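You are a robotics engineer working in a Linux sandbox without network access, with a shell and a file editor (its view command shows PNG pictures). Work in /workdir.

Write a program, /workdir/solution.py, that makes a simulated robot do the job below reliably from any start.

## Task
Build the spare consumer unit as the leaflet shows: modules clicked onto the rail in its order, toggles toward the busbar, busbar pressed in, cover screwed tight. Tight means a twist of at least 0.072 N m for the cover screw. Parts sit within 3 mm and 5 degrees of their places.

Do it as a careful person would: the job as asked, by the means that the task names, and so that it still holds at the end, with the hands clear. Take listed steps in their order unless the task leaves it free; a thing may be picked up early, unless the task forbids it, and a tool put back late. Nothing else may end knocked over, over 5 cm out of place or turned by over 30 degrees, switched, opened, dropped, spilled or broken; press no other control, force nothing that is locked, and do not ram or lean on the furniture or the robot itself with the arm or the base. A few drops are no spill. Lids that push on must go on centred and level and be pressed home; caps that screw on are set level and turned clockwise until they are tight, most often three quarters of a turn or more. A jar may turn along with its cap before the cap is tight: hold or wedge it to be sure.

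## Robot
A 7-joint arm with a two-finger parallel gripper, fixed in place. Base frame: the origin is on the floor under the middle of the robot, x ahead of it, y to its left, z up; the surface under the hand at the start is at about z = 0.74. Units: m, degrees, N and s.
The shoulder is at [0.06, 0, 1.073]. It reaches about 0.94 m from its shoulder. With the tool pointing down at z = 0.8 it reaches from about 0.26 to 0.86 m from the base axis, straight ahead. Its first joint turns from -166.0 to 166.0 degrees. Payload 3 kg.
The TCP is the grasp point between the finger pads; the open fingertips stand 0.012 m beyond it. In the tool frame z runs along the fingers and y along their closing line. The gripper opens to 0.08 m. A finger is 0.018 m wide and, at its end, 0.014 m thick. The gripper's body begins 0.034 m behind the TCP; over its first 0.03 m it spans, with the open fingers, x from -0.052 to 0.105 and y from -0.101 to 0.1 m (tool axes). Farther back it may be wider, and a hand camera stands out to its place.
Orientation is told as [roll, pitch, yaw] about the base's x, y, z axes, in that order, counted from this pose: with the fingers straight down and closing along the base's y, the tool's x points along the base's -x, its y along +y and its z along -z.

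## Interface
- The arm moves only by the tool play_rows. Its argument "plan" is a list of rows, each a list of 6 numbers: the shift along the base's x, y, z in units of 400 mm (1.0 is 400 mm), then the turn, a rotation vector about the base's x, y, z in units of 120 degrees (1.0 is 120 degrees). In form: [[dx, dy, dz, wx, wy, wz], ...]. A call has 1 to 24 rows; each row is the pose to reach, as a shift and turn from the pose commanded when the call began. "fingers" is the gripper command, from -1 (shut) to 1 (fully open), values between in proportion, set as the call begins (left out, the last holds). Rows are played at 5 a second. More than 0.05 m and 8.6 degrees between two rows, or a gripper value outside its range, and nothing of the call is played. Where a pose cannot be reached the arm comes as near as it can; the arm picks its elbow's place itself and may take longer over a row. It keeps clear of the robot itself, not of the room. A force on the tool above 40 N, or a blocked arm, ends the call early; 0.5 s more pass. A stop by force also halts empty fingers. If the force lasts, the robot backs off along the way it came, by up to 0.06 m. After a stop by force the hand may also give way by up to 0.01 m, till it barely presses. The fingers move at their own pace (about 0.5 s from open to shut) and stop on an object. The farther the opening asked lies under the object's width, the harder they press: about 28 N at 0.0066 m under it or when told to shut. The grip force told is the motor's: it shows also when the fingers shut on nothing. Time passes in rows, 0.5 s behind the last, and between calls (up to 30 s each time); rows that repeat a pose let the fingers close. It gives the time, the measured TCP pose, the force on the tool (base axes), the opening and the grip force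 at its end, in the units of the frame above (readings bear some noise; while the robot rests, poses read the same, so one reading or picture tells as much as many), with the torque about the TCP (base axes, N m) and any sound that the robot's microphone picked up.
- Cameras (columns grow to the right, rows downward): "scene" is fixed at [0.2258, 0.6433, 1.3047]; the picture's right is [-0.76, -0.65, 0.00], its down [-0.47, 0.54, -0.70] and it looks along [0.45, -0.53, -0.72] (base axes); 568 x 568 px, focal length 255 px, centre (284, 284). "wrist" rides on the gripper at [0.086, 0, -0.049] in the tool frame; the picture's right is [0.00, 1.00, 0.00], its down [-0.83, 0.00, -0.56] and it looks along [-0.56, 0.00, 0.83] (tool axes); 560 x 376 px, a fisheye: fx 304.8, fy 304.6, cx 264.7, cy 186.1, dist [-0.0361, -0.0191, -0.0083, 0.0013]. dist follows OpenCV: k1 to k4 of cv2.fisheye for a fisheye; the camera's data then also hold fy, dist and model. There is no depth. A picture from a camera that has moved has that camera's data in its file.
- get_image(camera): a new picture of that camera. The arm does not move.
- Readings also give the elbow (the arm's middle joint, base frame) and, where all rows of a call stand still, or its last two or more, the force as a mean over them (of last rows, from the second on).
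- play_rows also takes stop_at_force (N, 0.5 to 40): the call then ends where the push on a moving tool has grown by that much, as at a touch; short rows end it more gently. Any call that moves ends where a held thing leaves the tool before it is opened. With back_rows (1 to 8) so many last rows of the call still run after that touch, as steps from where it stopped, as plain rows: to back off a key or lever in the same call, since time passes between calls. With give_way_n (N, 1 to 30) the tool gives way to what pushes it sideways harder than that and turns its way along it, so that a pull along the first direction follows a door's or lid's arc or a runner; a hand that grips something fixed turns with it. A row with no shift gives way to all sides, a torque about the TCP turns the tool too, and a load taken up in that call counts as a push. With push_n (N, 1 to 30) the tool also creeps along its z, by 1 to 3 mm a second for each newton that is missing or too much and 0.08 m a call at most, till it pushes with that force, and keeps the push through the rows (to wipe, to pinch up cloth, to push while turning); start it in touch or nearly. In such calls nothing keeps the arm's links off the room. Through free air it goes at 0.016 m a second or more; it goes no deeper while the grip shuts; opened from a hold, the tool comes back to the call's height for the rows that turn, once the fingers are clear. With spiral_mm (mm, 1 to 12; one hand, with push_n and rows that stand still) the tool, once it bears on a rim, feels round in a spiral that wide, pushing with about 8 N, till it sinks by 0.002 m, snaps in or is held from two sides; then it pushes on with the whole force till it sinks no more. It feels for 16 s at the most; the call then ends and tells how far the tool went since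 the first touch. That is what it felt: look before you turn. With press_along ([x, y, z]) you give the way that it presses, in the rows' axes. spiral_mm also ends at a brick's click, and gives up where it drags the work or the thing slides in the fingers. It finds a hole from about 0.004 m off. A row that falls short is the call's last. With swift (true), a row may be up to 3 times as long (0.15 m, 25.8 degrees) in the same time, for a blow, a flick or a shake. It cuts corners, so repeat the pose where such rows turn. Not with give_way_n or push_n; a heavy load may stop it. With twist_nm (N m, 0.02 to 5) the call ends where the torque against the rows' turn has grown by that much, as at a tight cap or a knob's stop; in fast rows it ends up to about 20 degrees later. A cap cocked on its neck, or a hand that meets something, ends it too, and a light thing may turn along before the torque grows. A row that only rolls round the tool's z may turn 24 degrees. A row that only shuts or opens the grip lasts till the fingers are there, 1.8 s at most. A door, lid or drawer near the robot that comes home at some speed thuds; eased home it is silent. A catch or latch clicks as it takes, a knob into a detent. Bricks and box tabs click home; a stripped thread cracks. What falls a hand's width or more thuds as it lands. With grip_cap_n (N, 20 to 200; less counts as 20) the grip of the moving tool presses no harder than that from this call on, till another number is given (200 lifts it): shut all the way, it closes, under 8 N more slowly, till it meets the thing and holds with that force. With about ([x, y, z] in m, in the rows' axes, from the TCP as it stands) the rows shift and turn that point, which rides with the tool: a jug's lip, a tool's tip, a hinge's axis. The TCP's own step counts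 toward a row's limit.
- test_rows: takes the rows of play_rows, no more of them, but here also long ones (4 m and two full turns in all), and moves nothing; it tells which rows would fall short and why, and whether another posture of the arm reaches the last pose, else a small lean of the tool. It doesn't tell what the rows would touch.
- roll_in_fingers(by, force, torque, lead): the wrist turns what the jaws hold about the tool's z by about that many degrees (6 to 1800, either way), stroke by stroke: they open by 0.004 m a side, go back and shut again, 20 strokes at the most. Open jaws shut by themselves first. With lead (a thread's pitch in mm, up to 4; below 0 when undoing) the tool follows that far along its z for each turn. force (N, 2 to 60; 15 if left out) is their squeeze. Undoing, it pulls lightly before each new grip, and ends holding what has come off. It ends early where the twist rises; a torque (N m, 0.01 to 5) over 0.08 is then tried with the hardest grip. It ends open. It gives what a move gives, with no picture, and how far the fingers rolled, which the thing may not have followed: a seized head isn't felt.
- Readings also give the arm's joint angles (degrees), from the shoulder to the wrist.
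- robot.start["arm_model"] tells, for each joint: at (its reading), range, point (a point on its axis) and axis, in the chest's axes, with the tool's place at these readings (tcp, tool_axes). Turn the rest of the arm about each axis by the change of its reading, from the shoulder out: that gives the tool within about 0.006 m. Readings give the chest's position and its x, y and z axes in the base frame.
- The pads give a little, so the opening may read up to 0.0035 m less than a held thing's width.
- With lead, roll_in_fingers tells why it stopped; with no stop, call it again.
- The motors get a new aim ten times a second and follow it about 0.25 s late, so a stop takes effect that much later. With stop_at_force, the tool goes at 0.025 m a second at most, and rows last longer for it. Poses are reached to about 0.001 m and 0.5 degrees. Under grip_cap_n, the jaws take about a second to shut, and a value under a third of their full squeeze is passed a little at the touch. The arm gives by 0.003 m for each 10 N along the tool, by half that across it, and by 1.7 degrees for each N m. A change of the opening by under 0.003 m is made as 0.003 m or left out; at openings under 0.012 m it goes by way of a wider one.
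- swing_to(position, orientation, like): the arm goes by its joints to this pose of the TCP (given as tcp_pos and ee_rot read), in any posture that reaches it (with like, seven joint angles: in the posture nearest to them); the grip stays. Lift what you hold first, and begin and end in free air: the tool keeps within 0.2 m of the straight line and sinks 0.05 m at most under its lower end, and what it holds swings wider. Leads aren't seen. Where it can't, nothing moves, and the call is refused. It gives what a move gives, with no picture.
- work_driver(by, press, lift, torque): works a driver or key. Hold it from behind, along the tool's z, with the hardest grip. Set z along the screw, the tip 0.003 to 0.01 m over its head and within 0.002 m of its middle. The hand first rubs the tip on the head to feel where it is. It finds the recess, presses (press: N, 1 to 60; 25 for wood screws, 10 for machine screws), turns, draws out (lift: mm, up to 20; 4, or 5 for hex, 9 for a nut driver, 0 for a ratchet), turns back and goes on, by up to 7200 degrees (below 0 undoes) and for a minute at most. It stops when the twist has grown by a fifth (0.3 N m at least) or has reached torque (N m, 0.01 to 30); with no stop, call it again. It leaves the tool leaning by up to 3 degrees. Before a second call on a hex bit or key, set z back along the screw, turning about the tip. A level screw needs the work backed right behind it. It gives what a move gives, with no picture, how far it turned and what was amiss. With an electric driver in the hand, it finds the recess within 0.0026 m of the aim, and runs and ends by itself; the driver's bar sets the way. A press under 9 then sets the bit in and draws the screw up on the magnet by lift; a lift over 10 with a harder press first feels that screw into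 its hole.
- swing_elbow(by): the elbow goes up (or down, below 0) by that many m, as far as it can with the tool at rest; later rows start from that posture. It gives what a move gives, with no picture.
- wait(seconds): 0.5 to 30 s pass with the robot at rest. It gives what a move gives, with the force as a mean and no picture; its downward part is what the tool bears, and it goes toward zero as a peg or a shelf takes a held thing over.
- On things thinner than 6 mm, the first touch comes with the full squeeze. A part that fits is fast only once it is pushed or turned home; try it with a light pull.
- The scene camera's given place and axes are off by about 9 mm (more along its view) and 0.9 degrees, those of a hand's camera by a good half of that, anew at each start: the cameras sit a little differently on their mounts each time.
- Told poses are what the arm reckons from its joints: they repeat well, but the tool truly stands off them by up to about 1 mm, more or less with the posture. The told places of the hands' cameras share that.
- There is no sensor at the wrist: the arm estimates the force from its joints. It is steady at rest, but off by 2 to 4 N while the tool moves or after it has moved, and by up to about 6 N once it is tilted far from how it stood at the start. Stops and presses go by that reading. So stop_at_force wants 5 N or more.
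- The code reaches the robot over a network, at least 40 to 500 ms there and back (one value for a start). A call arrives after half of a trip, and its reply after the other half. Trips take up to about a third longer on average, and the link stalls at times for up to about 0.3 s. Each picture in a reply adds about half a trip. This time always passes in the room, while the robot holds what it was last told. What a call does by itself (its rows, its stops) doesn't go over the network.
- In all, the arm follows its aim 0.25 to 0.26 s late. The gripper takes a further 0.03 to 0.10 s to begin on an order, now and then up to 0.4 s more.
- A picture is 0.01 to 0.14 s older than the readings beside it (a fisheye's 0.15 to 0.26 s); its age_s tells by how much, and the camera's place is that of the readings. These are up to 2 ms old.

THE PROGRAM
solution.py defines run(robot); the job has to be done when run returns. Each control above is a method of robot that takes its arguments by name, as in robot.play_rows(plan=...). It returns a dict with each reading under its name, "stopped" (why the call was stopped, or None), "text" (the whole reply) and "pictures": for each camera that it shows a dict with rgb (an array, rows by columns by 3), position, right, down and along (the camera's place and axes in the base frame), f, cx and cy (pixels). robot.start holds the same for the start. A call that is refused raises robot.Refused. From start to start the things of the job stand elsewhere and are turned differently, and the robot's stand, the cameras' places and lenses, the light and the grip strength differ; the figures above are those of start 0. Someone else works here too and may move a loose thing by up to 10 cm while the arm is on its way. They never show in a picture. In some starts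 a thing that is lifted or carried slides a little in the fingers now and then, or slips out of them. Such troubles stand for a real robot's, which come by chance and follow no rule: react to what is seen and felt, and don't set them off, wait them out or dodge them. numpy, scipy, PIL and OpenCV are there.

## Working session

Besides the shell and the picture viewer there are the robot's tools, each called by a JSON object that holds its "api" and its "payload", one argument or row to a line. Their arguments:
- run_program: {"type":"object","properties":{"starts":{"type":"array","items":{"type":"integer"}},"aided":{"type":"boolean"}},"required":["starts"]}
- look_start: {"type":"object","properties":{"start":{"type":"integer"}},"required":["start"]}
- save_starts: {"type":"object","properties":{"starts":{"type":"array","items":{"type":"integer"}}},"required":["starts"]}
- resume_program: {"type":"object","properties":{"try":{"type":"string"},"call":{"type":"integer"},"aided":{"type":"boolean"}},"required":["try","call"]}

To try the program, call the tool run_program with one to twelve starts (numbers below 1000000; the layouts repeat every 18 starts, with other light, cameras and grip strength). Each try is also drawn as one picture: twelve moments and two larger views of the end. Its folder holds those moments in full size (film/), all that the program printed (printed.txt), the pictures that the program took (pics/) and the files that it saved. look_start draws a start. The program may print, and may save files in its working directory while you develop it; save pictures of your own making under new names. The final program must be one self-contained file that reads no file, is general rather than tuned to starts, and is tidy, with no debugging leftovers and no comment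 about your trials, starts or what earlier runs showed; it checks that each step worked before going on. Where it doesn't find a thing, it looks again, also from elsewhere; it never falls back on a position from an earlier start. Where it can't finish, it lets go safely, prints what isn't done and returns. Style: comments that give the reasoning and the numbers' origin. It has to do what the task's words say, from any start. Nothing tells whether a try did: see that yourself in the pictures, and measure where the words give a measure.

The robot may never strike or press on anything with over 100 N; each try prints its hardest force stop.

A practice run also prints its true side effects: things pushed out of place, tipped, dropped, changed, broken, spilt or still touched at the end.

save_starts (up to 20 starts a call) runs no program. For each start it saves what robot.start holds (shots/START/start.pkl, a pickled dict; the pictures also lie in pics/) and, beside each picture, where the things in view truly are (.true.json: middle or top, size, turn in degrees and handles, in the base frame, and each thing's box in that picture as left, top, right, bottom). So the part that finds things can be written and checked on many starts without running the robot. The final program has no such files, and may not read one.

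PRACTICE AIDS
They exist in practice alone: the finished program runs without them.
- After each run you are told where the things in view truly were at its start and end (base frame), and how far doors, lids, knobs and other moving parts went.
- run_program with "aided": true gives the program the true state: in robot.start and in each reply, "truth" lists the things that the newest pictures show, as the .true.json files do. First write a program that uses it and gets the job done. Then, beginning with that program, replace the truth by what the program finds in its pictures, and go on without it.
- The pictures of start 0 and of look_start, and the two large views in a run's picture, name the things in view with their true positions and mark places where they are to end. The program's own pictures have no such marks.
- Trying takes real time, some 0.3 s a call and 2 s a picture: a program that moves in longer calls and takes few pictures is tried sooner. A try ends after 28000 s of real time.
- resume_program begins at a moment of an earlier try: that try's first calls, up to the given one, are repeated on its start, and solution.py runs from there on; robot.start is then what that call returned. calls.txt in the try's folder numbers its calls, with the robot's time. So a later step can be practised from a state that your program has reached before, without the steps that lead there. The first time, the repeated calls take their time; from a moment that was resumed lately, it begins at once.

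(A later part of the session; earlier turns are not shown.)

```bash
cd /workdir; wc -l src/*.py dev/hooks.py; cat src/a_geom.py
```

```text
   305 src/a_geom.py
   181 src/b_arm.py
   251 src/c_sight.py
   337 src/d_find.py
   287 src/e_plan.py
   314 src/f_bench.py
   231 src/g_hand.py
   172 src/h_job.py
    97 dev/hooks.py
  2175 total
"""Builds the spare consumer unit: nine modules, the busbar, the cover and its two screws.

The parts are known by their shapes. The hand camera finds each one, the shape's edges are
fitted to the pictures, and every grip is planned against all the shapes found so far.

Lengths are in metres unless a table says mm. Poses are 4x4 matrices in the robot's base
frame. The "board frame" stands on the board under the middle of the unit, with x toward
the terminal strips, y to the left along the rail and z up.
"""
import collections
import functools
import itertools

import cv2
import numpy as np
from scipy.optimize import least_squares, minimize
from scipy.spatial.transform import Rotation

MM = 0.001
X, Y, Z = np.eye(3)


class Trouble(Exception):
    """A step went wrong in a way that a fresh look and another go may mend."""


class NoWay(Trouble):
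    """The arm can't get to a pose; it hasn't moved."""


# ---------------------------------------------------------------------------- poses

def pose(at=(0, 0, 0), rotation=None):
    result = np.eye(4)
    result[:3, 3] = at
    if rotation is not None:
        result[:3, :3] = rotation
    return result


def shift(x=0.0, y=0.0, z=0.0):
    return pose((x, y, z))


def turn(axis, degrees):
    return pose(rotation=cv2.Rodrigues(np.radians(degrees) * np.asarray(axis, float))[0])


def inverse(m):
    return pose(-m[:3, :3].T @ m[:3, 3], m[:3, :3].T)


def carry(m, points):
    """Points of the frame m, told in the frame that m is told in."""
    return np.asarray(points) @ m[:3, :3].T + m[:3, 3]


def unit(v):
    return v / np.maximum(np.linalg.norm(v, axis=-1, keepdims=True), 1e-12)


def rotation_between(a, b):
    """The rotation vector (radians, base axes) that turns pose a into pose b."""
    return Rotation.from_matrix(b[:3, :3] @ a[:3, :3].T).as_rotvec()


def gap(a, b):
    """How far two poses are apart: (metres, degrees)."""
    return np.linalg.norm(a[:3, 3] - b[:3, 3]), np.degrees(np.linalg.norm(rotation_between(a, b)))


def nudged(m, step, pivot):
    """m shifted by step[:3] and turned by the rotation vector step[3:] about a point."""
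    rotation = cv2.Rodrigues(np.array(step[3:], float))[0]
    return pose(pivot + step[:3] - rotation @ pivot, rotation) @ m


def blend(a, b, part):
    step = np.r_[b[:3, 3] - a[:3, 3], rotation_between(a, b)]
    return nudged(a, step * part, a[:3, 3])


def bearing(v):
    return np.degrees(np.arctan2(v[1], v[0]))


def wrap(degrees):
    return (degrees + 180) % 360 - 180


FINGERS_DOWN = np.diag([-1.0, 1.0, -1.0, 1.0])


def tool_pose(at, yaw, pitch=0.0):
    """A positive pitch lifts the camera's side of the hand; the closing line stays level."""
    return pose(at) @ turn(Z, yaw) @ turn(Y, pitch) @ FINGERS_DOWN


def tool_yaw(m):
    return bearing(m[:3, 1]) - 90


def unrolled(m):
    """The pose of a thing that is round about its z, rolled so that its x is level."""
    return pose(m[:3, 3]) @ turn(Z, bearing(m[:3, 2]) + 90) @ turn(X, np.degrees(np.arccos(m[2, 2])))


# ---------------------------------------------------------------------------- shapes

class Shape:
    """A solid of boxes (x0, x1, y0, y1, z0, z1, paint) and of cylinders along z
    (x, y, radius, z0, z1, paint), with drilled holes (x, y, radius, z). All in mm.
    It can rest on level ground when turned about its x by any of the angles in rests."""

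    def __init__(self, boxes=(), cylinders=(), holes=(), step=2.5, rests=(0,)):
        self.rests = [turn(X, angle) for angle in rests]
        self.boxes = np.sort(np.array([b[:6] for b in boxes], float).reshape(-1, 3, 2), 2) * MM
        self.cylinders = np.array([c[:5] for c in cylinders], float).reshape(-1, 5) * MM
        self.holes = np.array(holes, float).reshape(-1, 4) * MM
        self.paints = np.array([part[-1] for part in (*boxes, *cylinders)] + ["air"])
        self.step, self.round = step * MM, not boxes
        round_hulls = [[[x - r, x + r], [y - r, y + r], [z0, z1]]
                       for x, y, r, z0, z1 in self.cylinders]
        self.hulls = np.concatenate([self.boxes, np.reshape(round_hulls, (-1, 3, 2))])
        self.low, self.high = self.hulls[:, :, 0].min(0), self.hulls[:, :, 1].max(0)
        self.middle = (self.low + self.high) / 2
        self.radius = np.linalg.norm(self.high - self.middle)
        self.edges, self.tangents = self._edges()
        self.skin, self.normals, self.skin_paints = self._skin()

    def _spread(self, low, high, step=None):
        count = max(1, int((high - low) / (step or self.step)))
        return low + (np.arange(count) + 0.5) / count * (high - low)

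    def _ring(self, radius):
        angles = self._spread(0, 2 * np.pi, min(0.5, self.step / radius))
        return np.stack([np.cos(angles), np.sin(angles), 0 * angles], 1)

    def _distances(self, points):
        """Signed distance of each point to each part."""
        p = points[:, None]
        over = np.maximum(self.boxes[:, :, 0] - p, p - self.boxes[:, :, 1])
        x, y, radius, z0, z1 = self.cylinders.T
        round_over = np.stack([np.hypot(p[..., 0] - x, p[..., 1] - y) - radius,
                               np.maximum(z0 - p[..., 2], p[..., 2] - z1)], 2)
        return np.hstack([np.linalg.norm(np.maximum(o, 0), axis=2) + np.minimum(o.max(2), 0)
                          for o in (over, round_over)])

    def distance(self, points):
        return self._distances(points).min(1)

    def paint_at(self, points):
        inside = self._distances(points) <= 0
        return self.paints[np.c_[inside, np.ones(len(points), bool)].argmax(1)]

    def _edges(self):
        """Points on the creases and paint borders, with the direction of each."""
        rows = []  # point, and the two directions across its edge
        for box, k in itertools.product(self.boxes, range(3)):
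            i, j = (k + 1) % 3, (k + 2) % 3
            for a, b, c in itertools.product(box[i], box[j], self._spread(*box[k])):
                rows.append((np.roll([c, a, b], k), np.eye(3)[i], np.eye(3)[j]))
        for x, y, radius, z0, z1 in self.cylinders:
            rows += [(e * radius + (x, y, z), e, Z) for z in (z0, z1) for e in self._ring(radius)]
        p, a, b = np.array(rows).transpose(1, 0, 2)
        around = np.stack([self.paint_at(p + 0.1 * MM * (s * a + t * b))
                           for s in (1, -1) for t in (1, -1)], 1)
        air = (around == "air").sum(1)
        kinds = np.array([len(set(row)) for row in around])
        real = (air % 2 == 1) | ((air == 2) & (kinds == 3))
        points, tangents = [p[real]], [np.cross(a, b)[real]]
        for x, y, radius, z in self.holes:
            points.append(self._ring(radius) * radius + (x, y, z))
            tangents.append(np.cross(Z, self._ring(radius)))
        return np.vstack(points), np.vstack(tangents)

    def _skin(self):
        """Points on the faces, with their normals and paints."""
        rows = []
        for box, k, side in itertools.product(self.boxes, range(3), (0, 1)):
            across = [self._spread(*box[(k + n) % 3], 2 * self.step) for n in (1, 2)]
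            rows += [(np.roll([box[k, side], a, b], k), np.eye(3)[k] * (2 * side - 1))
                     for a, b in itertools.product(*across)]
        for x, y, radius, z0, z1 in self.cylinders:
            rows += [(e * radius + (x, y, z), e) for e in self._ring(radius)[::2]
                     for z in self._spread(z0, z1, 2 * self.step)]
            rows += [((x, y, z0), -Z), ((x, y, z1), Z)]
        p, n = np.array(rows).transpose(1, 0, 2)
        bare = self.distance(p + 0.1 * MM * n) > 0
        return p[bare], n[bare], self.paint_at(p[bare] - 0.1 * MM * n[bare])

    def outline(self, eye):
        """The edges, and the contours that the cylinders show to an eye at this place."""
        points, tangents = [self.edges], [self.tangents]
        for x, y, radius, z0, z1 in self.cylinders:
            toward = eye[:2] - (x, y)
            half = np.arccos(min(1.0, radius / np.linalg.norm(toward)))
            z = self._spread(z0, z1)
            for angle in np.arctan2(toward[1], toward[0]) + np.array([half, -half]):
                side = np.array([np.cos(angle), np.sin(angle), 0]) * radius * 1.005 + (x, y, 0)
                points.append(side + z[:, None] * Z)
                tangents.append(np.tile(Z, (len(z), 1)))
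        return np.vstack(points), np.vstack(tangents)

    def depth(self, eye, rays):
        """How far each ray from the eye runs before it meets the solid."""
        if len(rays) > 4000:  # in parts, to spare memory
            return np.concatenate([self.depth(eye, part) for part in np.array_split(rays, len(rays) // 2000)])
        rays = np.where(np.abs(rays) < 1e-9, 1e-9, rays)
        a, b = ((self.hulls[:, :, side] - eye) / rays[:, None] for side in (0, 1))
        near, far = np.minimum(a, b).max(2), np.maximum(a, b).min(2)
        if len(self.cylinders):
            off = eye[:2] - self.cylinders[:, :2]
            qa, qb = (rays[:, :2] ** 2).sum(1)[:, None], rays[:, :2] @ off.T
            root = np.sqrt(np.maximum(qb ** 2 - qa * ((off ** 2).sum(1) - self.cylinders[:, 2] ** 2), 0))
            first = len(self.boxes)
            near[:, first:] = np.maximum(near[:, first:], (-qb - root) / qa)
            far[:, first:] = np.minimum(far[:, first:], (-qb + root) / qa)
        return np.where((near < far) & (near > 0), near, np.inf).min(1)


# The parts' sizes in mm, as measured on the parts themselves.
BOTH = (1, -1)
PITCH = 18 * MM          # of the modules on the rail; a module is 0.5 mm narrower
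SEAT = 6.5 * MM          # a clicked module's foot over the board: rail 11.5 less notch 5
POST_Y = 113 * MM        # the threaded posts, and the cover's holes
POST_TOP = 69 * MM
COVER_TOP = 36.7 * MM    # over the cover's skirt; the plate is 3 mm thick
PLATE = 72 * MM          # the cover's top face once it rests on the posts
CORNER = np.array([-169.8, -167.7, 6]) * MM  # between the board and the end of the screws' block
BENCH = -12 * MM         # the board's thickness

BASE = Shape(
    boxes=[(-75, 75, -128, 128, 0, 3.9, "white")]
    + [(72 * s, 75 * s, -128, 128, 3.9, 41.8, "white") for s in BOTH]
    + [(-72, 72, 125 * s, 128 * s, 3.9, 41.8, "white") for s in BOTH]
    + [(-17, 17, -103, 103, 3.9, 11.3, "steel")]
    + [(-13.8, 13.8, 99.6 * s, 103 * s, 11.3, 21.3, "grey") for s in BOTH]
    + [(54.3, 66.2, 12.2 * s, 95.7 * s, 3.9, 24.6, "green" if s > 0 else "blue") for s in BOTH]
    + [(56, 64, 14 * s, 93.8 * s, 24.6, 32.2, "brass") for s in BOTH],
    cylinders=[(0, 113 * s, 5.95, 3.9, 68.9, "steel") for s in BOTH]
    + [(64 * s, 117 * t, 3.9, 3.9, 68, "steel") for s in BOTH for t in BOTH],
    holes=[(0, 113 * s, 2.6, 68.9) for s in BOTH], step=3.5)

# The board, with its two yellow rims, the busbar's slotted rest and the screws' block.
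BOARD = Shape(
    boxes=[(-197.8, 97.8, -430, 430, -12, 0, "board")]
    + [(-197.8, 97.8, 422.8 * s, 430 * s, 0, 7, "yellow") for s in BOTH]
    + [(-150 + 1.6 * s, -150 + 11.9 * s, -49.8, 49.8, 0, 11.8, "wood") for s in BOTH]
    + [(-181.8, -157.8, -250.1, -170.2, 0, 15.7, "wood")],
    holes=[(-169.8, y, 2.75, 15.7) for y in (-233, -187.2)], step=5)

BENCH_TOP = (-0.248, 0.37, -0.6, 0.6)  # x and y, in the board frame

# An A3 sheet on its lower edge, in strips so that its slope shows in a map of heights.
LEAFLET = Shape([(0, 3, -210, 210, z, z + 11, "white") for z in range(0, 297, 11)], step=6)
LEAFLET.rests = [shift(z=5 * MM) @ turn(Y, 30)]

COVER = Shape(
    boxes=[(23 * s, 78.3 * s, -131.4, 131.4, 33.7, 36.7, "white") for s in BOTH]
    + [(-23, 23, 99.5 * s, 131.4 * s, 33.7, 36.7, "white") for s in BOTH]
    + [(75.5 * s, 78.3 * s, -131.4, 131.4, 0, 33.7, "white") for s in BOTH]
    + [(-75.5, 75.5, 128.5 * s, 131.4 * s, 0, 33.7, "white") for s in BOTH]
    + [(40.3 * s, 51.7 * s, -44.5, 44.5, 36.7, 51.4, "grey") for s in BOTH],
    holes=[(0, 113 * s, 2.85, 36.7) for s in BOTH], step=3.5)

BUSBAR = Shape(
    boxes=[(-4.2, 4.2, -69.8, 69.8, 8.8, 16.8, "orange"), (-4.2, 4.2, -13.9, 13.9, 16.8, 25.8, "orange")]
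    + [(-0.8, 0.8, y - 3, y + 3, 0, 8.8, "copper") for y in range(-63, 64, 18)], step=1.5)
BUSBAR.rests = [turn(Y, 90)]

# The screw's origin is the top of its head, the driver's is its tip; z runs to head and butt.
SCREW = Shape(cylinders=[(0, 0, 4.3, -4, 0, "steel"), (0, 0, 2.35, -18, -4, "steel")], step=1, rests=(81,))
SCREW_RINGS = np.array([(r * np.cos(a), r * np.sin(a), z) for r, z in ((4, 0), (4.4, -4.2), (2.5, -4), (2.3, -18.2))
                        for a in np.radians(range(0, 360, 24))]) * MM
DRIVER = Shape(cylinders=[(0, 0, 2.7, 1, 104, "steel"), (0, 0, 12.7, 104, 128, "orange"),
                          (0, 0, 13.8, 128, 141, "black"), (0, 0, 15.2, 141, 160, "black"), (0, 0, 16, 160, 191, "black"),
                          (0, 0, 15.7, 191, 198, "orange"), (0, 0, 11, 198, 204, "orange")], step=2, rests=(87,))


def module_shape(units, nose, toggle):
    """A module on its foot, x along its length; slot and toggle are at the end toward -x."""
    half = 9 * units - 0.27
    boxes = [(18 * s, 42 * s, -half, half, 0, 5.2, "white") for s in BOTH]
    boxes += [(-42, 42, -half, half, 5.2, 33, "white"), (-42, -37, -half, half, 33, 44.1, "white"),
              (-34, 42, -half, half, 33, 44.1, "white"), (-22.4, 22.4, -half, half, 44.1, 68, nose)]
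    if toggle:
        boxes.append((-15.3, -9.5, 2.7 - half, half - 2.7, 68, 75.3, toggle))
    return Shape(boxes, step=2, rests=(0, 90, -90))


class Thing:
    """A shape and where it is; the pose is None until it has been found."""

    def __init__(self, name, shape, where=None):
        self.name, self.shape, self.pose = name, shape, where

    def placed(self, where):
        return Thing(self.name, self.shape, where)

    @property
    def middle(self):
        return carry(self.pose, self.shape.middle)
```

```bash
cd /workdir; cat src/b_arm.py
```

```text
# ---------------------------------------------------------------------------- the arm

def read_pose(reply):
    rotation = Rotation.from_euler("xyz", reply["ee_rot"], degrees=True).as_matrix()
    return pose(reply["tcp_pos"], rotation) @ FINGERS_DOWN


class Joints:
    """The arm's kinematics from robot.start, to tell beforehand which poses it can reach."""

    def __init__(self, start):
        model = start["arm_model"]
        chest = pose(start["chest position"], np.transpose(start["chest axes"]))
        self.zero = np.radians(model["at"])
        self.axes = unit(np.array(model["axis"]) @ chest[:3, :3].T)
        self.points = carry(chest, model["point"])
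        self.tool = chest @ pose(model["tcp"], np.transpose(model["tool_axes"]))
        self.limits = np.array(model["range"], float)
        # The elbow is straight at 27 degrees, where the arm is singular; stay short of that.
        self.limits[3, 0] = 32
        self.limits[2] = (-100, 100)  # the elbow stays up

    def forward(self, angles):
        """For rows of joint angles (radians): the tool's poses, the joints' axes and points."""
        frame = np.tile(np.eye(4), (len(angles), 1, 1))
        axes, points = [], []
        for axis, point, angle in zip(self.axes, self.points, (angles - self.zero).T):
            axes.append(frame[:, :3, :3] @ axis)
            points.append(frame[:, :3, :3] @ point + frame[:, :3, 3])
            step = np.tile(np.eye(4), (len(angles), 1, 1))
            step[:, :3, :3] = Rotation.from_rotvec(angle[:, None] * axis).as_matrix()
            step[:, :3, 3] = point - step[:, :3, :3] @ point
            frame = frame @ step
        return frame @ self.tool, np.stack(axes, 1), np.stack(points, 1)

    def roll_for(self, goal):
        """The last joint's angle if the arm stood in one upright plane (degrees)."""
        middle = self.limits[6].mean()
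        return middle + wrap(bearing(goal[:3, 3] - self.points[0]) - tool_yaw(goal) - middle)

    def solve(self, goals):
        """Elbow-up postures (degrees) for tool poses, and each one's ease: the degrees that
        are left to the nearest joint limit, or -1 where the pose is out of reach."""
        goals = np.array(goals).reshape(-1, 4, 4)
        angles, ease = self._solve(goals, 0, np.array([1, 1, 0.1, 1, 1, 1, 1]))
        ease = np.minimum(ease, np.maximum(110 - np.abs(angles[:, 4]), 8))
        # Where the upright plane won't do, the arm swings its elbow out and bends or flips its
        # wrist. That works, but is never counted as easy.
        for swung in ((0, 0, 0, 0, 0, -50, 0), *((-80 * s, 20, 80 * s, 40, -115 * s, 0, 80 * s) for s in BOTH)):
            hard = np.flatnonzero(ease < 8)
            if len(hard):
                other, other_ease = self._solve(goals[hard], swung, np.ones(7))
                other_ease = np.minimum(other_ease, 8)
                better = other_ease > ease[hard]
                angles[hard[better]], ease[hard[better]] = other[better], other_ease[better]
        return angles, ease

    def _solve(self, goals, swung, freedom):
        q = np.radians(np.add(swung, [[bearing(g[:3, 3] - self.points[0]), 30, 0, 100, 0, 50, self.roll_for(g)]
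                                      for g in goals]))
        low, high = np.radians(self.limits).T
        for _ in range(25):
            tools, axes, points = self.forward(q)
            twist = Rotation.from_matrix(goals[:, :3, :3] @ tools[:, :3, :3].transpose(0, 2, 1))
            miss = np.hstack([goals[:, :3, 3] - tools[:, :3, 3], 0.3 * twist.as_rotvec()])
            jacobian = np.concatenate([np.cross(axes, tools[:, None, :3, 3] - points), 0.3 * axes], 2)
            jacobian *= freedom[:, None]
            gram = jacobian.transpose(0, 2, 1) @ jacobian + 3e-4 * np.eye(6)
            step = (jacobian @ np.linalg.solve(gram, miss[..., None]))[..., 0] * freedom
            q = np.clip(q + step / np.maximum(1, np.abs(step).max(1, keepdims=True) / 0.4), low, high)
        ease = np.degrees(np.minimum(q - low, high - q).min(1))
        return np.degrees(q), np.where(np.linalg.norm(miss, axis=1) < 1.5 * MM, ease, -1.0)


class Arm:
    """Moves in straight lines. Rows count from the commanded pose, which the robot doesn't
    tell: aim keeps track of it, and is set anew from the reading wherever nothing pushes."""

    def __init__(self, robot):
        self.robot = robot
        self.joints = Joints(robot.start)
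        self.heard = collections.Counter()
        self._note(robot.start)
        self.aim = self.pose

    def _note(self, reply):
        self.reply = reply
        self.pose = read_pose(reply)
        self.opening = reply["gripper_width"]
        self.force = np.array(reply.get("mean force", reply["force"]), float)
        self.listen(reply)
        return reply

    def listen(self, reply):
        self.heard.update({sound: str(reply.get("heard", "")).count(sound) for sound in ("snap", "pop")})
        return reply

    @property
    def catches(self):
        """How many push fits hold: each snaps as it takes and pops as it lets go."""
        return self.heard["snap"] - self.heard["pop"]

    def call(self, control, **arguments):
        """Any control that moves the arm by itself."""
        reply = self._note(getattr(self.robot, control)(**arguments))
        self.aim = self.pose
        return reply

    def _rows(self, goals):
        rows, last = [], np.zeros(3)
        for goal in goals:  # a turn that has passed 180 degrees goes on the same way
            near = rotation_between(self.aim, goal)
            last = min(near, near - 2 * np.pi * unit(near), key=lambda v: np.linalg.norm(v - last))
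            rows.append([*((goal[:3, 3] - self.aim[:3, 3]) / 0.4), *(np.degrees(last) / 120)])
        return rows

    def reaches(self, goals):
        try:
            return "every row is in reach" in self.listen(self.robot.test_rows(plan=self._rows(goals)))["text"]
        except self.robot.Refused:
            return False

    def play(self, goals, **options):
        """Plays poses as rows; gives the reason if the robot stopped before the last."""
        for first in range(0, len(goals), 24):
            part = goals[first:first + 24]
            stopped = self._note(self.robot.play_rows(plan=self._rows(part), **options))["stopped"]
            self.aim = self.pose if stopped else part[-1]
            if stopped:
                return stopped
        return None

    @staticmethod
    def line(start, goal, step, swing=8.0):
        metres, degrees = gap(start, goal)
        count = max(1, int(np.ceil(max(metres / step, degrees / swing))))
        return [blend(start, goal, (k + 1) / count) for k in range(count)]

    def move(self, *goals, step=0.04, swing=8.0, **options):
        """Through free air, by way of the given poses. Anything in the way is trouble."""
        rows = []
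        for goal in goals:
            rows += self.line(rows[-1] if rows else self.aim, goal, step, swing)
        stopped = self.play(rows + rows[-1:], **options)
        self.aim = self.pose
        metres, degrees = gap(self.pose, goals[-1])
        if stopped or metres > 5 * MM or degrees > 3:
            raise Trouble(stopped or f"the arm fell {metres / MM:.0f} mm and {degrees:.0f} degrees short")

    def settle(self, goal, **options):
        """A move, with what is left of the arm's 1 mm of tracking error taken out."""
        self.move(goal, **options)
        for _ in range(2):
            metres, degrees = gap(self.pose, goal)
            if metres > 0.35 * MM or degrees > 0.25:
                self.move(goal)

    def grip(self, opening):
        """Sets the fingers; a row that stands still lasts until they are there."""
        self.play([self.aim] * 2, fingers=float(np.clip(opening / 0.04 - 1, -1, 1)))

    def route(self, goal, height, other_way=False):
        """Poses that lead up to a height, across, and down to the goal. The hand goes round
        the robot, and turns the way that should keep its last joint inside its range."""
        start = self.aim
        a, b = (shift(z=max(0, height - m[2, 3])) @ m for m in (start, goal))
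        azimuths = [bearing(m[:3, 3] - self.joints.points[0]) for m in (a, b)]
        spin = (azimuths[1] - azimuths[0]) - (self.joints.roll_for(b) - self.reply["joint angles"][6])
        spin += wrap(tool_yaw(b) - tool_yaw(a) - spin)
        spin -= 360 * np.sign(spin) * other_way
        unspun = pose(b[:3, 3], turn(Z, -spin)[:3, :3] @ b[:3, :3])
        count = max(1, int(np.ceil(max(abs(spin), abs(azimuths[1] - azimuths[0])) / 20)))
        across = []
        for part in np.arange(1, count + 1) / count:
            m = blend(a, unspun, part)
            radius = np.interp(part, (0, 1), [np.hypot(*p[:2, 3]) for p in (a, b)])
            at = (*(unit(m[:2, 3]) * max(np.hypot(*m[:2, 3]), min(radius, 0.5))), m[2, 3])
            across.append(pose(at, turn(Z, spin * part)[:3, :3] @ m[:3, :3]))
        return [a] + across + [goal]
```

```bash
cd /workdir; cat src/c_sight.py
```

```text
# ---------------------------------------------------------------------------- pictures

def disc(size):
    return cv2.getStructuringElement(cv2.MORPH_ELLIPSE, (size, size))


def hand_shape(opening):
    """The fingers and the hand's body as the camera sees them, a little oversize (tool frame)."""
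    half = opening / MM / 2
    return [(-10.5, 10.5, s * (half - 1), s * (half + 15), -8, 10.5) for s in BOTH] \
        + [(-12, 12, s * (half + 5), s * (half + 30), -40, -6) for s in BOTH] \
        + [(-34, 34, -104, 104, -104, -34)]


class Boxes(Shape):
    """Bare boxes (mm) that only hide things or stand in the way."""

    def __init__(self, boxes):
        self.boxes = self.hulls = np.sort(np.reshape(boxes, (-1, 3, 2)), 2) * MM
        self.cylinders = np.zeros((0, 5))
        self.low, self.high = self.hulls[:, :, 0].min(0), self.hulls[:, :, 1].max(0)
        self.middle = (self.low + self.high) / 2
        self.radius = np.linalg.norm(self.high - self.middle)


# The paints' log(red / green) and log(blue / green) once the picture is balanced on white.
CHROMAS = {"ground": [(0.08, -0.13), (0.13, -0.27), (0.2, -0.4)], "plain": [(0.01, -0.01), (-0.03, 0.05)],
           "blue": [(-0.4, 0.5)], "green": [(-0.55, -0.38)], "red": [(0.9, -0.1)],
           "orange": [(0.48, -0.55)], "yellow": [(0.16, -1.0)]}


def paint_maps(rgb, white):
    """For each paint, how likely each pixel is to show it. Shade changes brightness by a
    factor of two, so that counts only for telling white, grey and black apart."""
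    log = np.log((rgb + 4) / np.float32(white + 4))
    u, v, bright = log[..., 0] - log[..., 1], log[..., 2] - log[..., 1], log.max(2)
    maps = {}
    for paint, centres in CHROMAS.items():
        spreads = [0.045 + 0.2 * max(0, float(np.hypot(*c)) - 0.2) for c in centres]
        maps[paint] = sum(np.exp(-0.5 * ((u - a) ** 2 + (v - b) ** 2) / s ** 2) / s ** 2
                          for (a, b), s in zip(centres, spreads))
    total = sum(maps.values()) + 0.01
    maps = {paint: like / total for paint, like in maps.items()}

    def above(level):
        return np.clip((bright - level) / 0.4 + 0.5, 0, 1)

    plain = maps["steel"] = maps.pop("plain")
    maps["white"] = plain * above(-1.0)
    maps["grey"] = plain * above(-1.6) * (1 - above(0.0))
    maps["black"] = np.maximum(plain * (1 - above(-0.7)), 1 - above(-1.3))
    return maps


class Mount:
    """What is learnt of the hand camera: how it truly sits, as a correction to its told
    place (camera frame), and how it renders white."""

    def __init__(self):
        self.error, self.white = np.zeros(6), None

    @property
    def pose(self):
        return nudged(np.eye(4), self.error, np.zeros(3))


class View:
    """One picture of the hand camera, with all that is needed to measure in it."""

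    def __init__(self, picture, tool, opening, mount):
        axes = np.transpose([picture[k] for k in ("right", "down", "along")])
        self.told = pose(picture["position"], Rotation.from_matrix(axes).as_matrix())
        self.mount, self.tool = mount, tool
        self.hand = Thing("hand", Boxes(hand_shape(opening)), tool)
        self.focus = np.array([picture["f"], picture["fy"]])
        self.centre = np.array([picture["cx"], picture["cy"]])
        self.lens = np.r_[np.array(picture["dist"])[::-1], 1.0]
        self.rgb = cv2.GaussianBlur(np.float32(picture["rgb"]), (0, 0), 0.7)
        # In 64ths of a grey level for each pixel; small types keep many views light.
        self.slopes = [np.int16(8 * cv2.Sobel(self.rgb, cv2.CV_32F, *d)) for d in ((1, 0), (0, 1))]

    @property
    def pose(self):
        return self.told @ self.mount.pose

    def paints(self):
        white = self.mount.white
        if white is None:  # the unit, its cover or the leaflet is then the brightest thing
            pixels = self.rgb[self.rgb.max(2) < 248]
            white = np.median(pixels[pixels[:, 2] >= np.percentile(pixels[:, 2], 96)], 0)
        return {paint: np.uint8(255 * like) for paint, like in paint_maps(self.rgb, white).items()}

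    def paint(self, paint, pixels):
        return self.sample(self.paints[paint], pixels) / np.float32(255)

    def tone(self, on_white):
        """A measure in which steel is some 0.2 lower than the ground that it lies on: on the
        warm wood the ratio of red to blue, on white the brightness."""
        log = np.log(self.rgb + 4)
        return 0.5 * log[..., 1] if on_white else log[..., 0] - log[..., 2]

    def distances(self, paint):
        """For each pixel, how many pixels away the paint shows."""
        return cv2.distanceTransform(np.uint8(self.paints[paint] < 100), cv2.DIST_L2, 5)

    def project(self, points):
        """Pixels of points in the base frame (cv2.fisheye's model)."""
        p = carry(inverse(self.pose), points)
        off_axis = np.hypot(p[..., 0], p[..., 1]) + 1e-12
        angle = np.minimum(np.arctan2(off_axis, p[..., 2]), 1.15)
        return p[..., :2] * (angle * np.polyval(self.lens, angle ** 2) / off_axis)[..., None] \
            * self.focus + self.centre

    def rays(self, pixels):
        flat = (np.asarray(pixels) - self.centre) / self.focus
        bent = np.linalg.norm(flat, axis=-1, keepdims=True)
        angle = bent
        for _ in range(6):
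            angle = np.minimum(bent / np.polyval(self.lens, angle ** 2), 1.15)
        return np.concatenate([unit(flat) * np.sin(angle), np.cos(angle)], -1) @ self.pose[:3, :3].T

    def on_level(self, pixels, height):
        eye, rays = self.pose[:3, 3], self.rays(pixels)
        return eye + rays * ((height - eye[2]) / np.minimum(rays[..., 2:], -0.05))

    def sees(self, points, things=()):
        """Which points are in the picture's usable part and hidden by none of the things."""
        camera = self.pose
        eye = camera[:3, 3]
        ranges = np.linalg.norm(points - eye, axis=1)
        rays = (points - eye) / ranges[:, None]
        pixels = self.project(points)
        # The lens's image circle ends a little beyond 52 degrees off its axis.
        seen = (rays @ camera[:3, 2] > 0.615) & (pixels > 3).all(1) \
            & (pixels < np.array(self.rgb.shape[1::-1]) - 4).all(1)
        for thing in (self.hand, *things):
            toward = thing.middle - eye
            along = np.clip(rays @ toward, 0, ranges)
            near = seen & (np.linalg.norm(rays * along[:, None] - toward, axis=1) < thing.shape.radius)
            if near.any():
                depth = thing.shape.depth(carry(inverse(thing.pose), eye), rays[near] @ thing.pose[:3, :3])
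                seen[near] = depth > ranges[near] - 0.4 * MM
        return seen

    def sample(self, image, pixels):
        flat = np.float32(pixels).reshape(-1, 2)
        if not len(flat):
            return np.zeros(pixels.shape[:-1] + image.shape[2:], np.float32)
        padded = np.resize(flat, (-(-len(flat) // 1024), 1024, 2))  # remap limits each side's length
        values = cv2.remap(image, padded, None, cv2.INTER_LINEAR, borderMode=cv2.BORDER_REPLICATE)
        return values.reshape(-1, *image.shape[2:])[:len(flat)].reshape(*pixels.shape[:-1], *image.shape[2:])

    def outline(self, thing, others):
        """The thing's edge points that this picture shows: points, pixels and pixel normals."""
        points, tangents = thing.shape.outline(carry(inverse(thing.pose), self.pose[:3, 3]))
        points, tangents = carry(thing.pose, points), tangents @ thing.pose[:3, :3].T
        seen = self.sees(points, (thing, *others))
        points, pixels = points[seen], self.project(points[seen])
        along = unit(self.project(points + 0.1 * MM * tangents[seen]) - pixels)
        return points, pixels, along[:, ::-1] * (1, -1)

    def faces(self, thing, others):
        """Points on the thing's faces that the picture shows well, and their paints."""
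        points = carry(thing.pose, thing.shape.skin)
        facing = (unit(self.pose[:3, 3] - points) * (thing.shape.normals @ thing.pose[:3, :3].T)).sum(1) > 0.4
        facing[facing] = self.sees(points[facing], (thing, *others))
        return points[facing], thing.shape.skin_paints[facing]

    def contrast(self, pixels, normals):
        """The colour's slope across each normal; zero where the slope runs another way."""
        gx, gy = (self.sample(slope, pixels) / np.float32(64) for slope in self.slopes)
        nx, ny = normals[..., :1], normals[..., 1:]
        across = np.sqrt(((gx * nx + gy * ny) ** 2).mean(-1))
        along = np.sqrt(((gy * nx - gx * ny) ** 2).mean(-1))
        return np.where(along < 0.7 * across, across, 0)

    def nearest_edges(self, pixels, normals, reach):
        """For each point, the pixels along its normal to the likeliest edge, and a weight."""
        offsets = np.arange(-reach - 0.7, reach + 0.71, 0.7)
        profile = self.contrast(pixels[:, None] + offsets[:, None] * normals[:, None], normals[:, None])
        left, peak, right = profile[:, :-2], profile[:, 1:-1], profile[:, 2:]
        # The pictures' grain makes slopes of up to about 1.5 grey levels a pixel.
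        merit = np.sqrt(peak) * np.exp(-1.5 * (offsets[1:-1] / reach) ** 2) \
            * ((peak >= left) & (peak > right) & (peak > 1.5))
        best = (np.arange(len(pixels)), merit.argmax(1))
        a, b, c = left[best], peak[best], right[best]
        fraction = np.where(a * c > 0, 0.5 * (a - c) / np.minimum(a - 2 * b + c, -1e-6), 0)
        return offsets[1:-1][best[1]] + 0.7 * fraction, np.minimum(b / 8, 1) * (merit[best] > 0)


# How far a fit may move a thing at a time: x, y, z, then the turns about them (radians).
FREE = np.array([0.005, 0.005, 0.005, 0.1, 0.1, 0.1])
LEVEL = np.array([0.005, 0.005, 0.005, 1e-6, 1e-6, 0.1])
RESTING = np.array([0.005, 0.005, 1e-6, 1e-6, 1e-6, 0.1])
# The hand camera is off its told place by about 5 mm and half a degree.
MOUNT_SPREAD = np.array([0.005] * 3 + [0.01] * 3)


def fit(things, views, others=(), reaches=(5, 3, 2, 1.5), give=FREE, axes=np.eye(3), mount=None):
    """Moves the things as one, and the camera's mount if given, until their edges lie on
    those of the pictures; reaches are the pixels within which each round seeks an edge, and
    give is told along the axes. Gives the share of the edges in sight that were found."""
    for reach in reaches:
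        pivot = things[0].middle
        rows, misses, weights = [np.zeros((0, 12))], [np.zeros(0)], [np.zeros(0)]
        for view, thing in itertools.product(views, things):
            points, pixels, normals = view.outline(thing, [t for t in (*things, *others) if t is not thing])
            if len(points) < 3:
                continue
            miss, weight = view.nearest_edges(pixels, normals, reach)
            slope = np.stack([((view.project(points + 1e-5 * e) - pixels) * normals).sum(1) / 1e-5
                              for e in np.eye(3)], 1)
            camera = view.pose
            rows.append(np.hstack([slope @ axes, np.cross(points - pivot, slope) @ axes, -slope @ camera[:3, :3],
                                   -np.cross(points - camera[:3, 3], slope) @ camera[:3, :3]]))
            misses.append(miss)
            weights.append(weight)
        rows, misses, weights = np.vstack(rows), np.concatenate(misses), np.concatenate(weights)
        if np.count_nonzero(weights) < 10:
            return 0.0
        prior = np.r_[give, MOUNT_SPREAD if mount else np.full(6, 1e-9)] ** -2.0
        pull = prior * np.r_[np.zeros(6), mount.error if mount else np.zeros(6)]
        step = np.zeros(12)
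        for k in range(8):  # Cauchy weights, narrowing from the reach to 0.4 pixels
            w = weights / (1 + ((misses - rows @ step) / max(0.4, reach / (1 + k))) ** 2)
            step = np.linalg.solve(rows.T @ (rows * w[:, None]) + np.diag(prior), rows.T @ (w * misses) - pull)
        for thing in things:
            thing.pose = nudged(thing.pose, np.r_[axes @ step[:3], axes @ step[3:6]], pivot)
        if mount:
            mount.error = mount.error + step[6:]
    return float(np.mean((weights > 0) & (np.abs(misses - rows @ step) < 0.8)))


def slide(thing, views, others, shifts):
    """Shifts the thing by whichever of the shifts lays its edges on the most contrast."""
    merit = np.zeros(len(shifts))
    for view in views:
        points, _, normals = view.outline(thing, others)
        if len(points):
            every = 1 + len(points) // 300
            pixels = view.project(points[::every] + shifts[:, None])
            merit += np.minimum(view.contrast(pixels, normals[::every]), 8).sum(1) * every
    thing.pose = pose(shifts[merit.argmax()]) @ thing.pose


def grid(reach, step, a=X, b=Y):
    line = np.arange(-round(reach / step), round(reach / step) + 1) * step
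    return (line[:, None, None] * a + line[:, None] * b).reshape(-1, 3)
```

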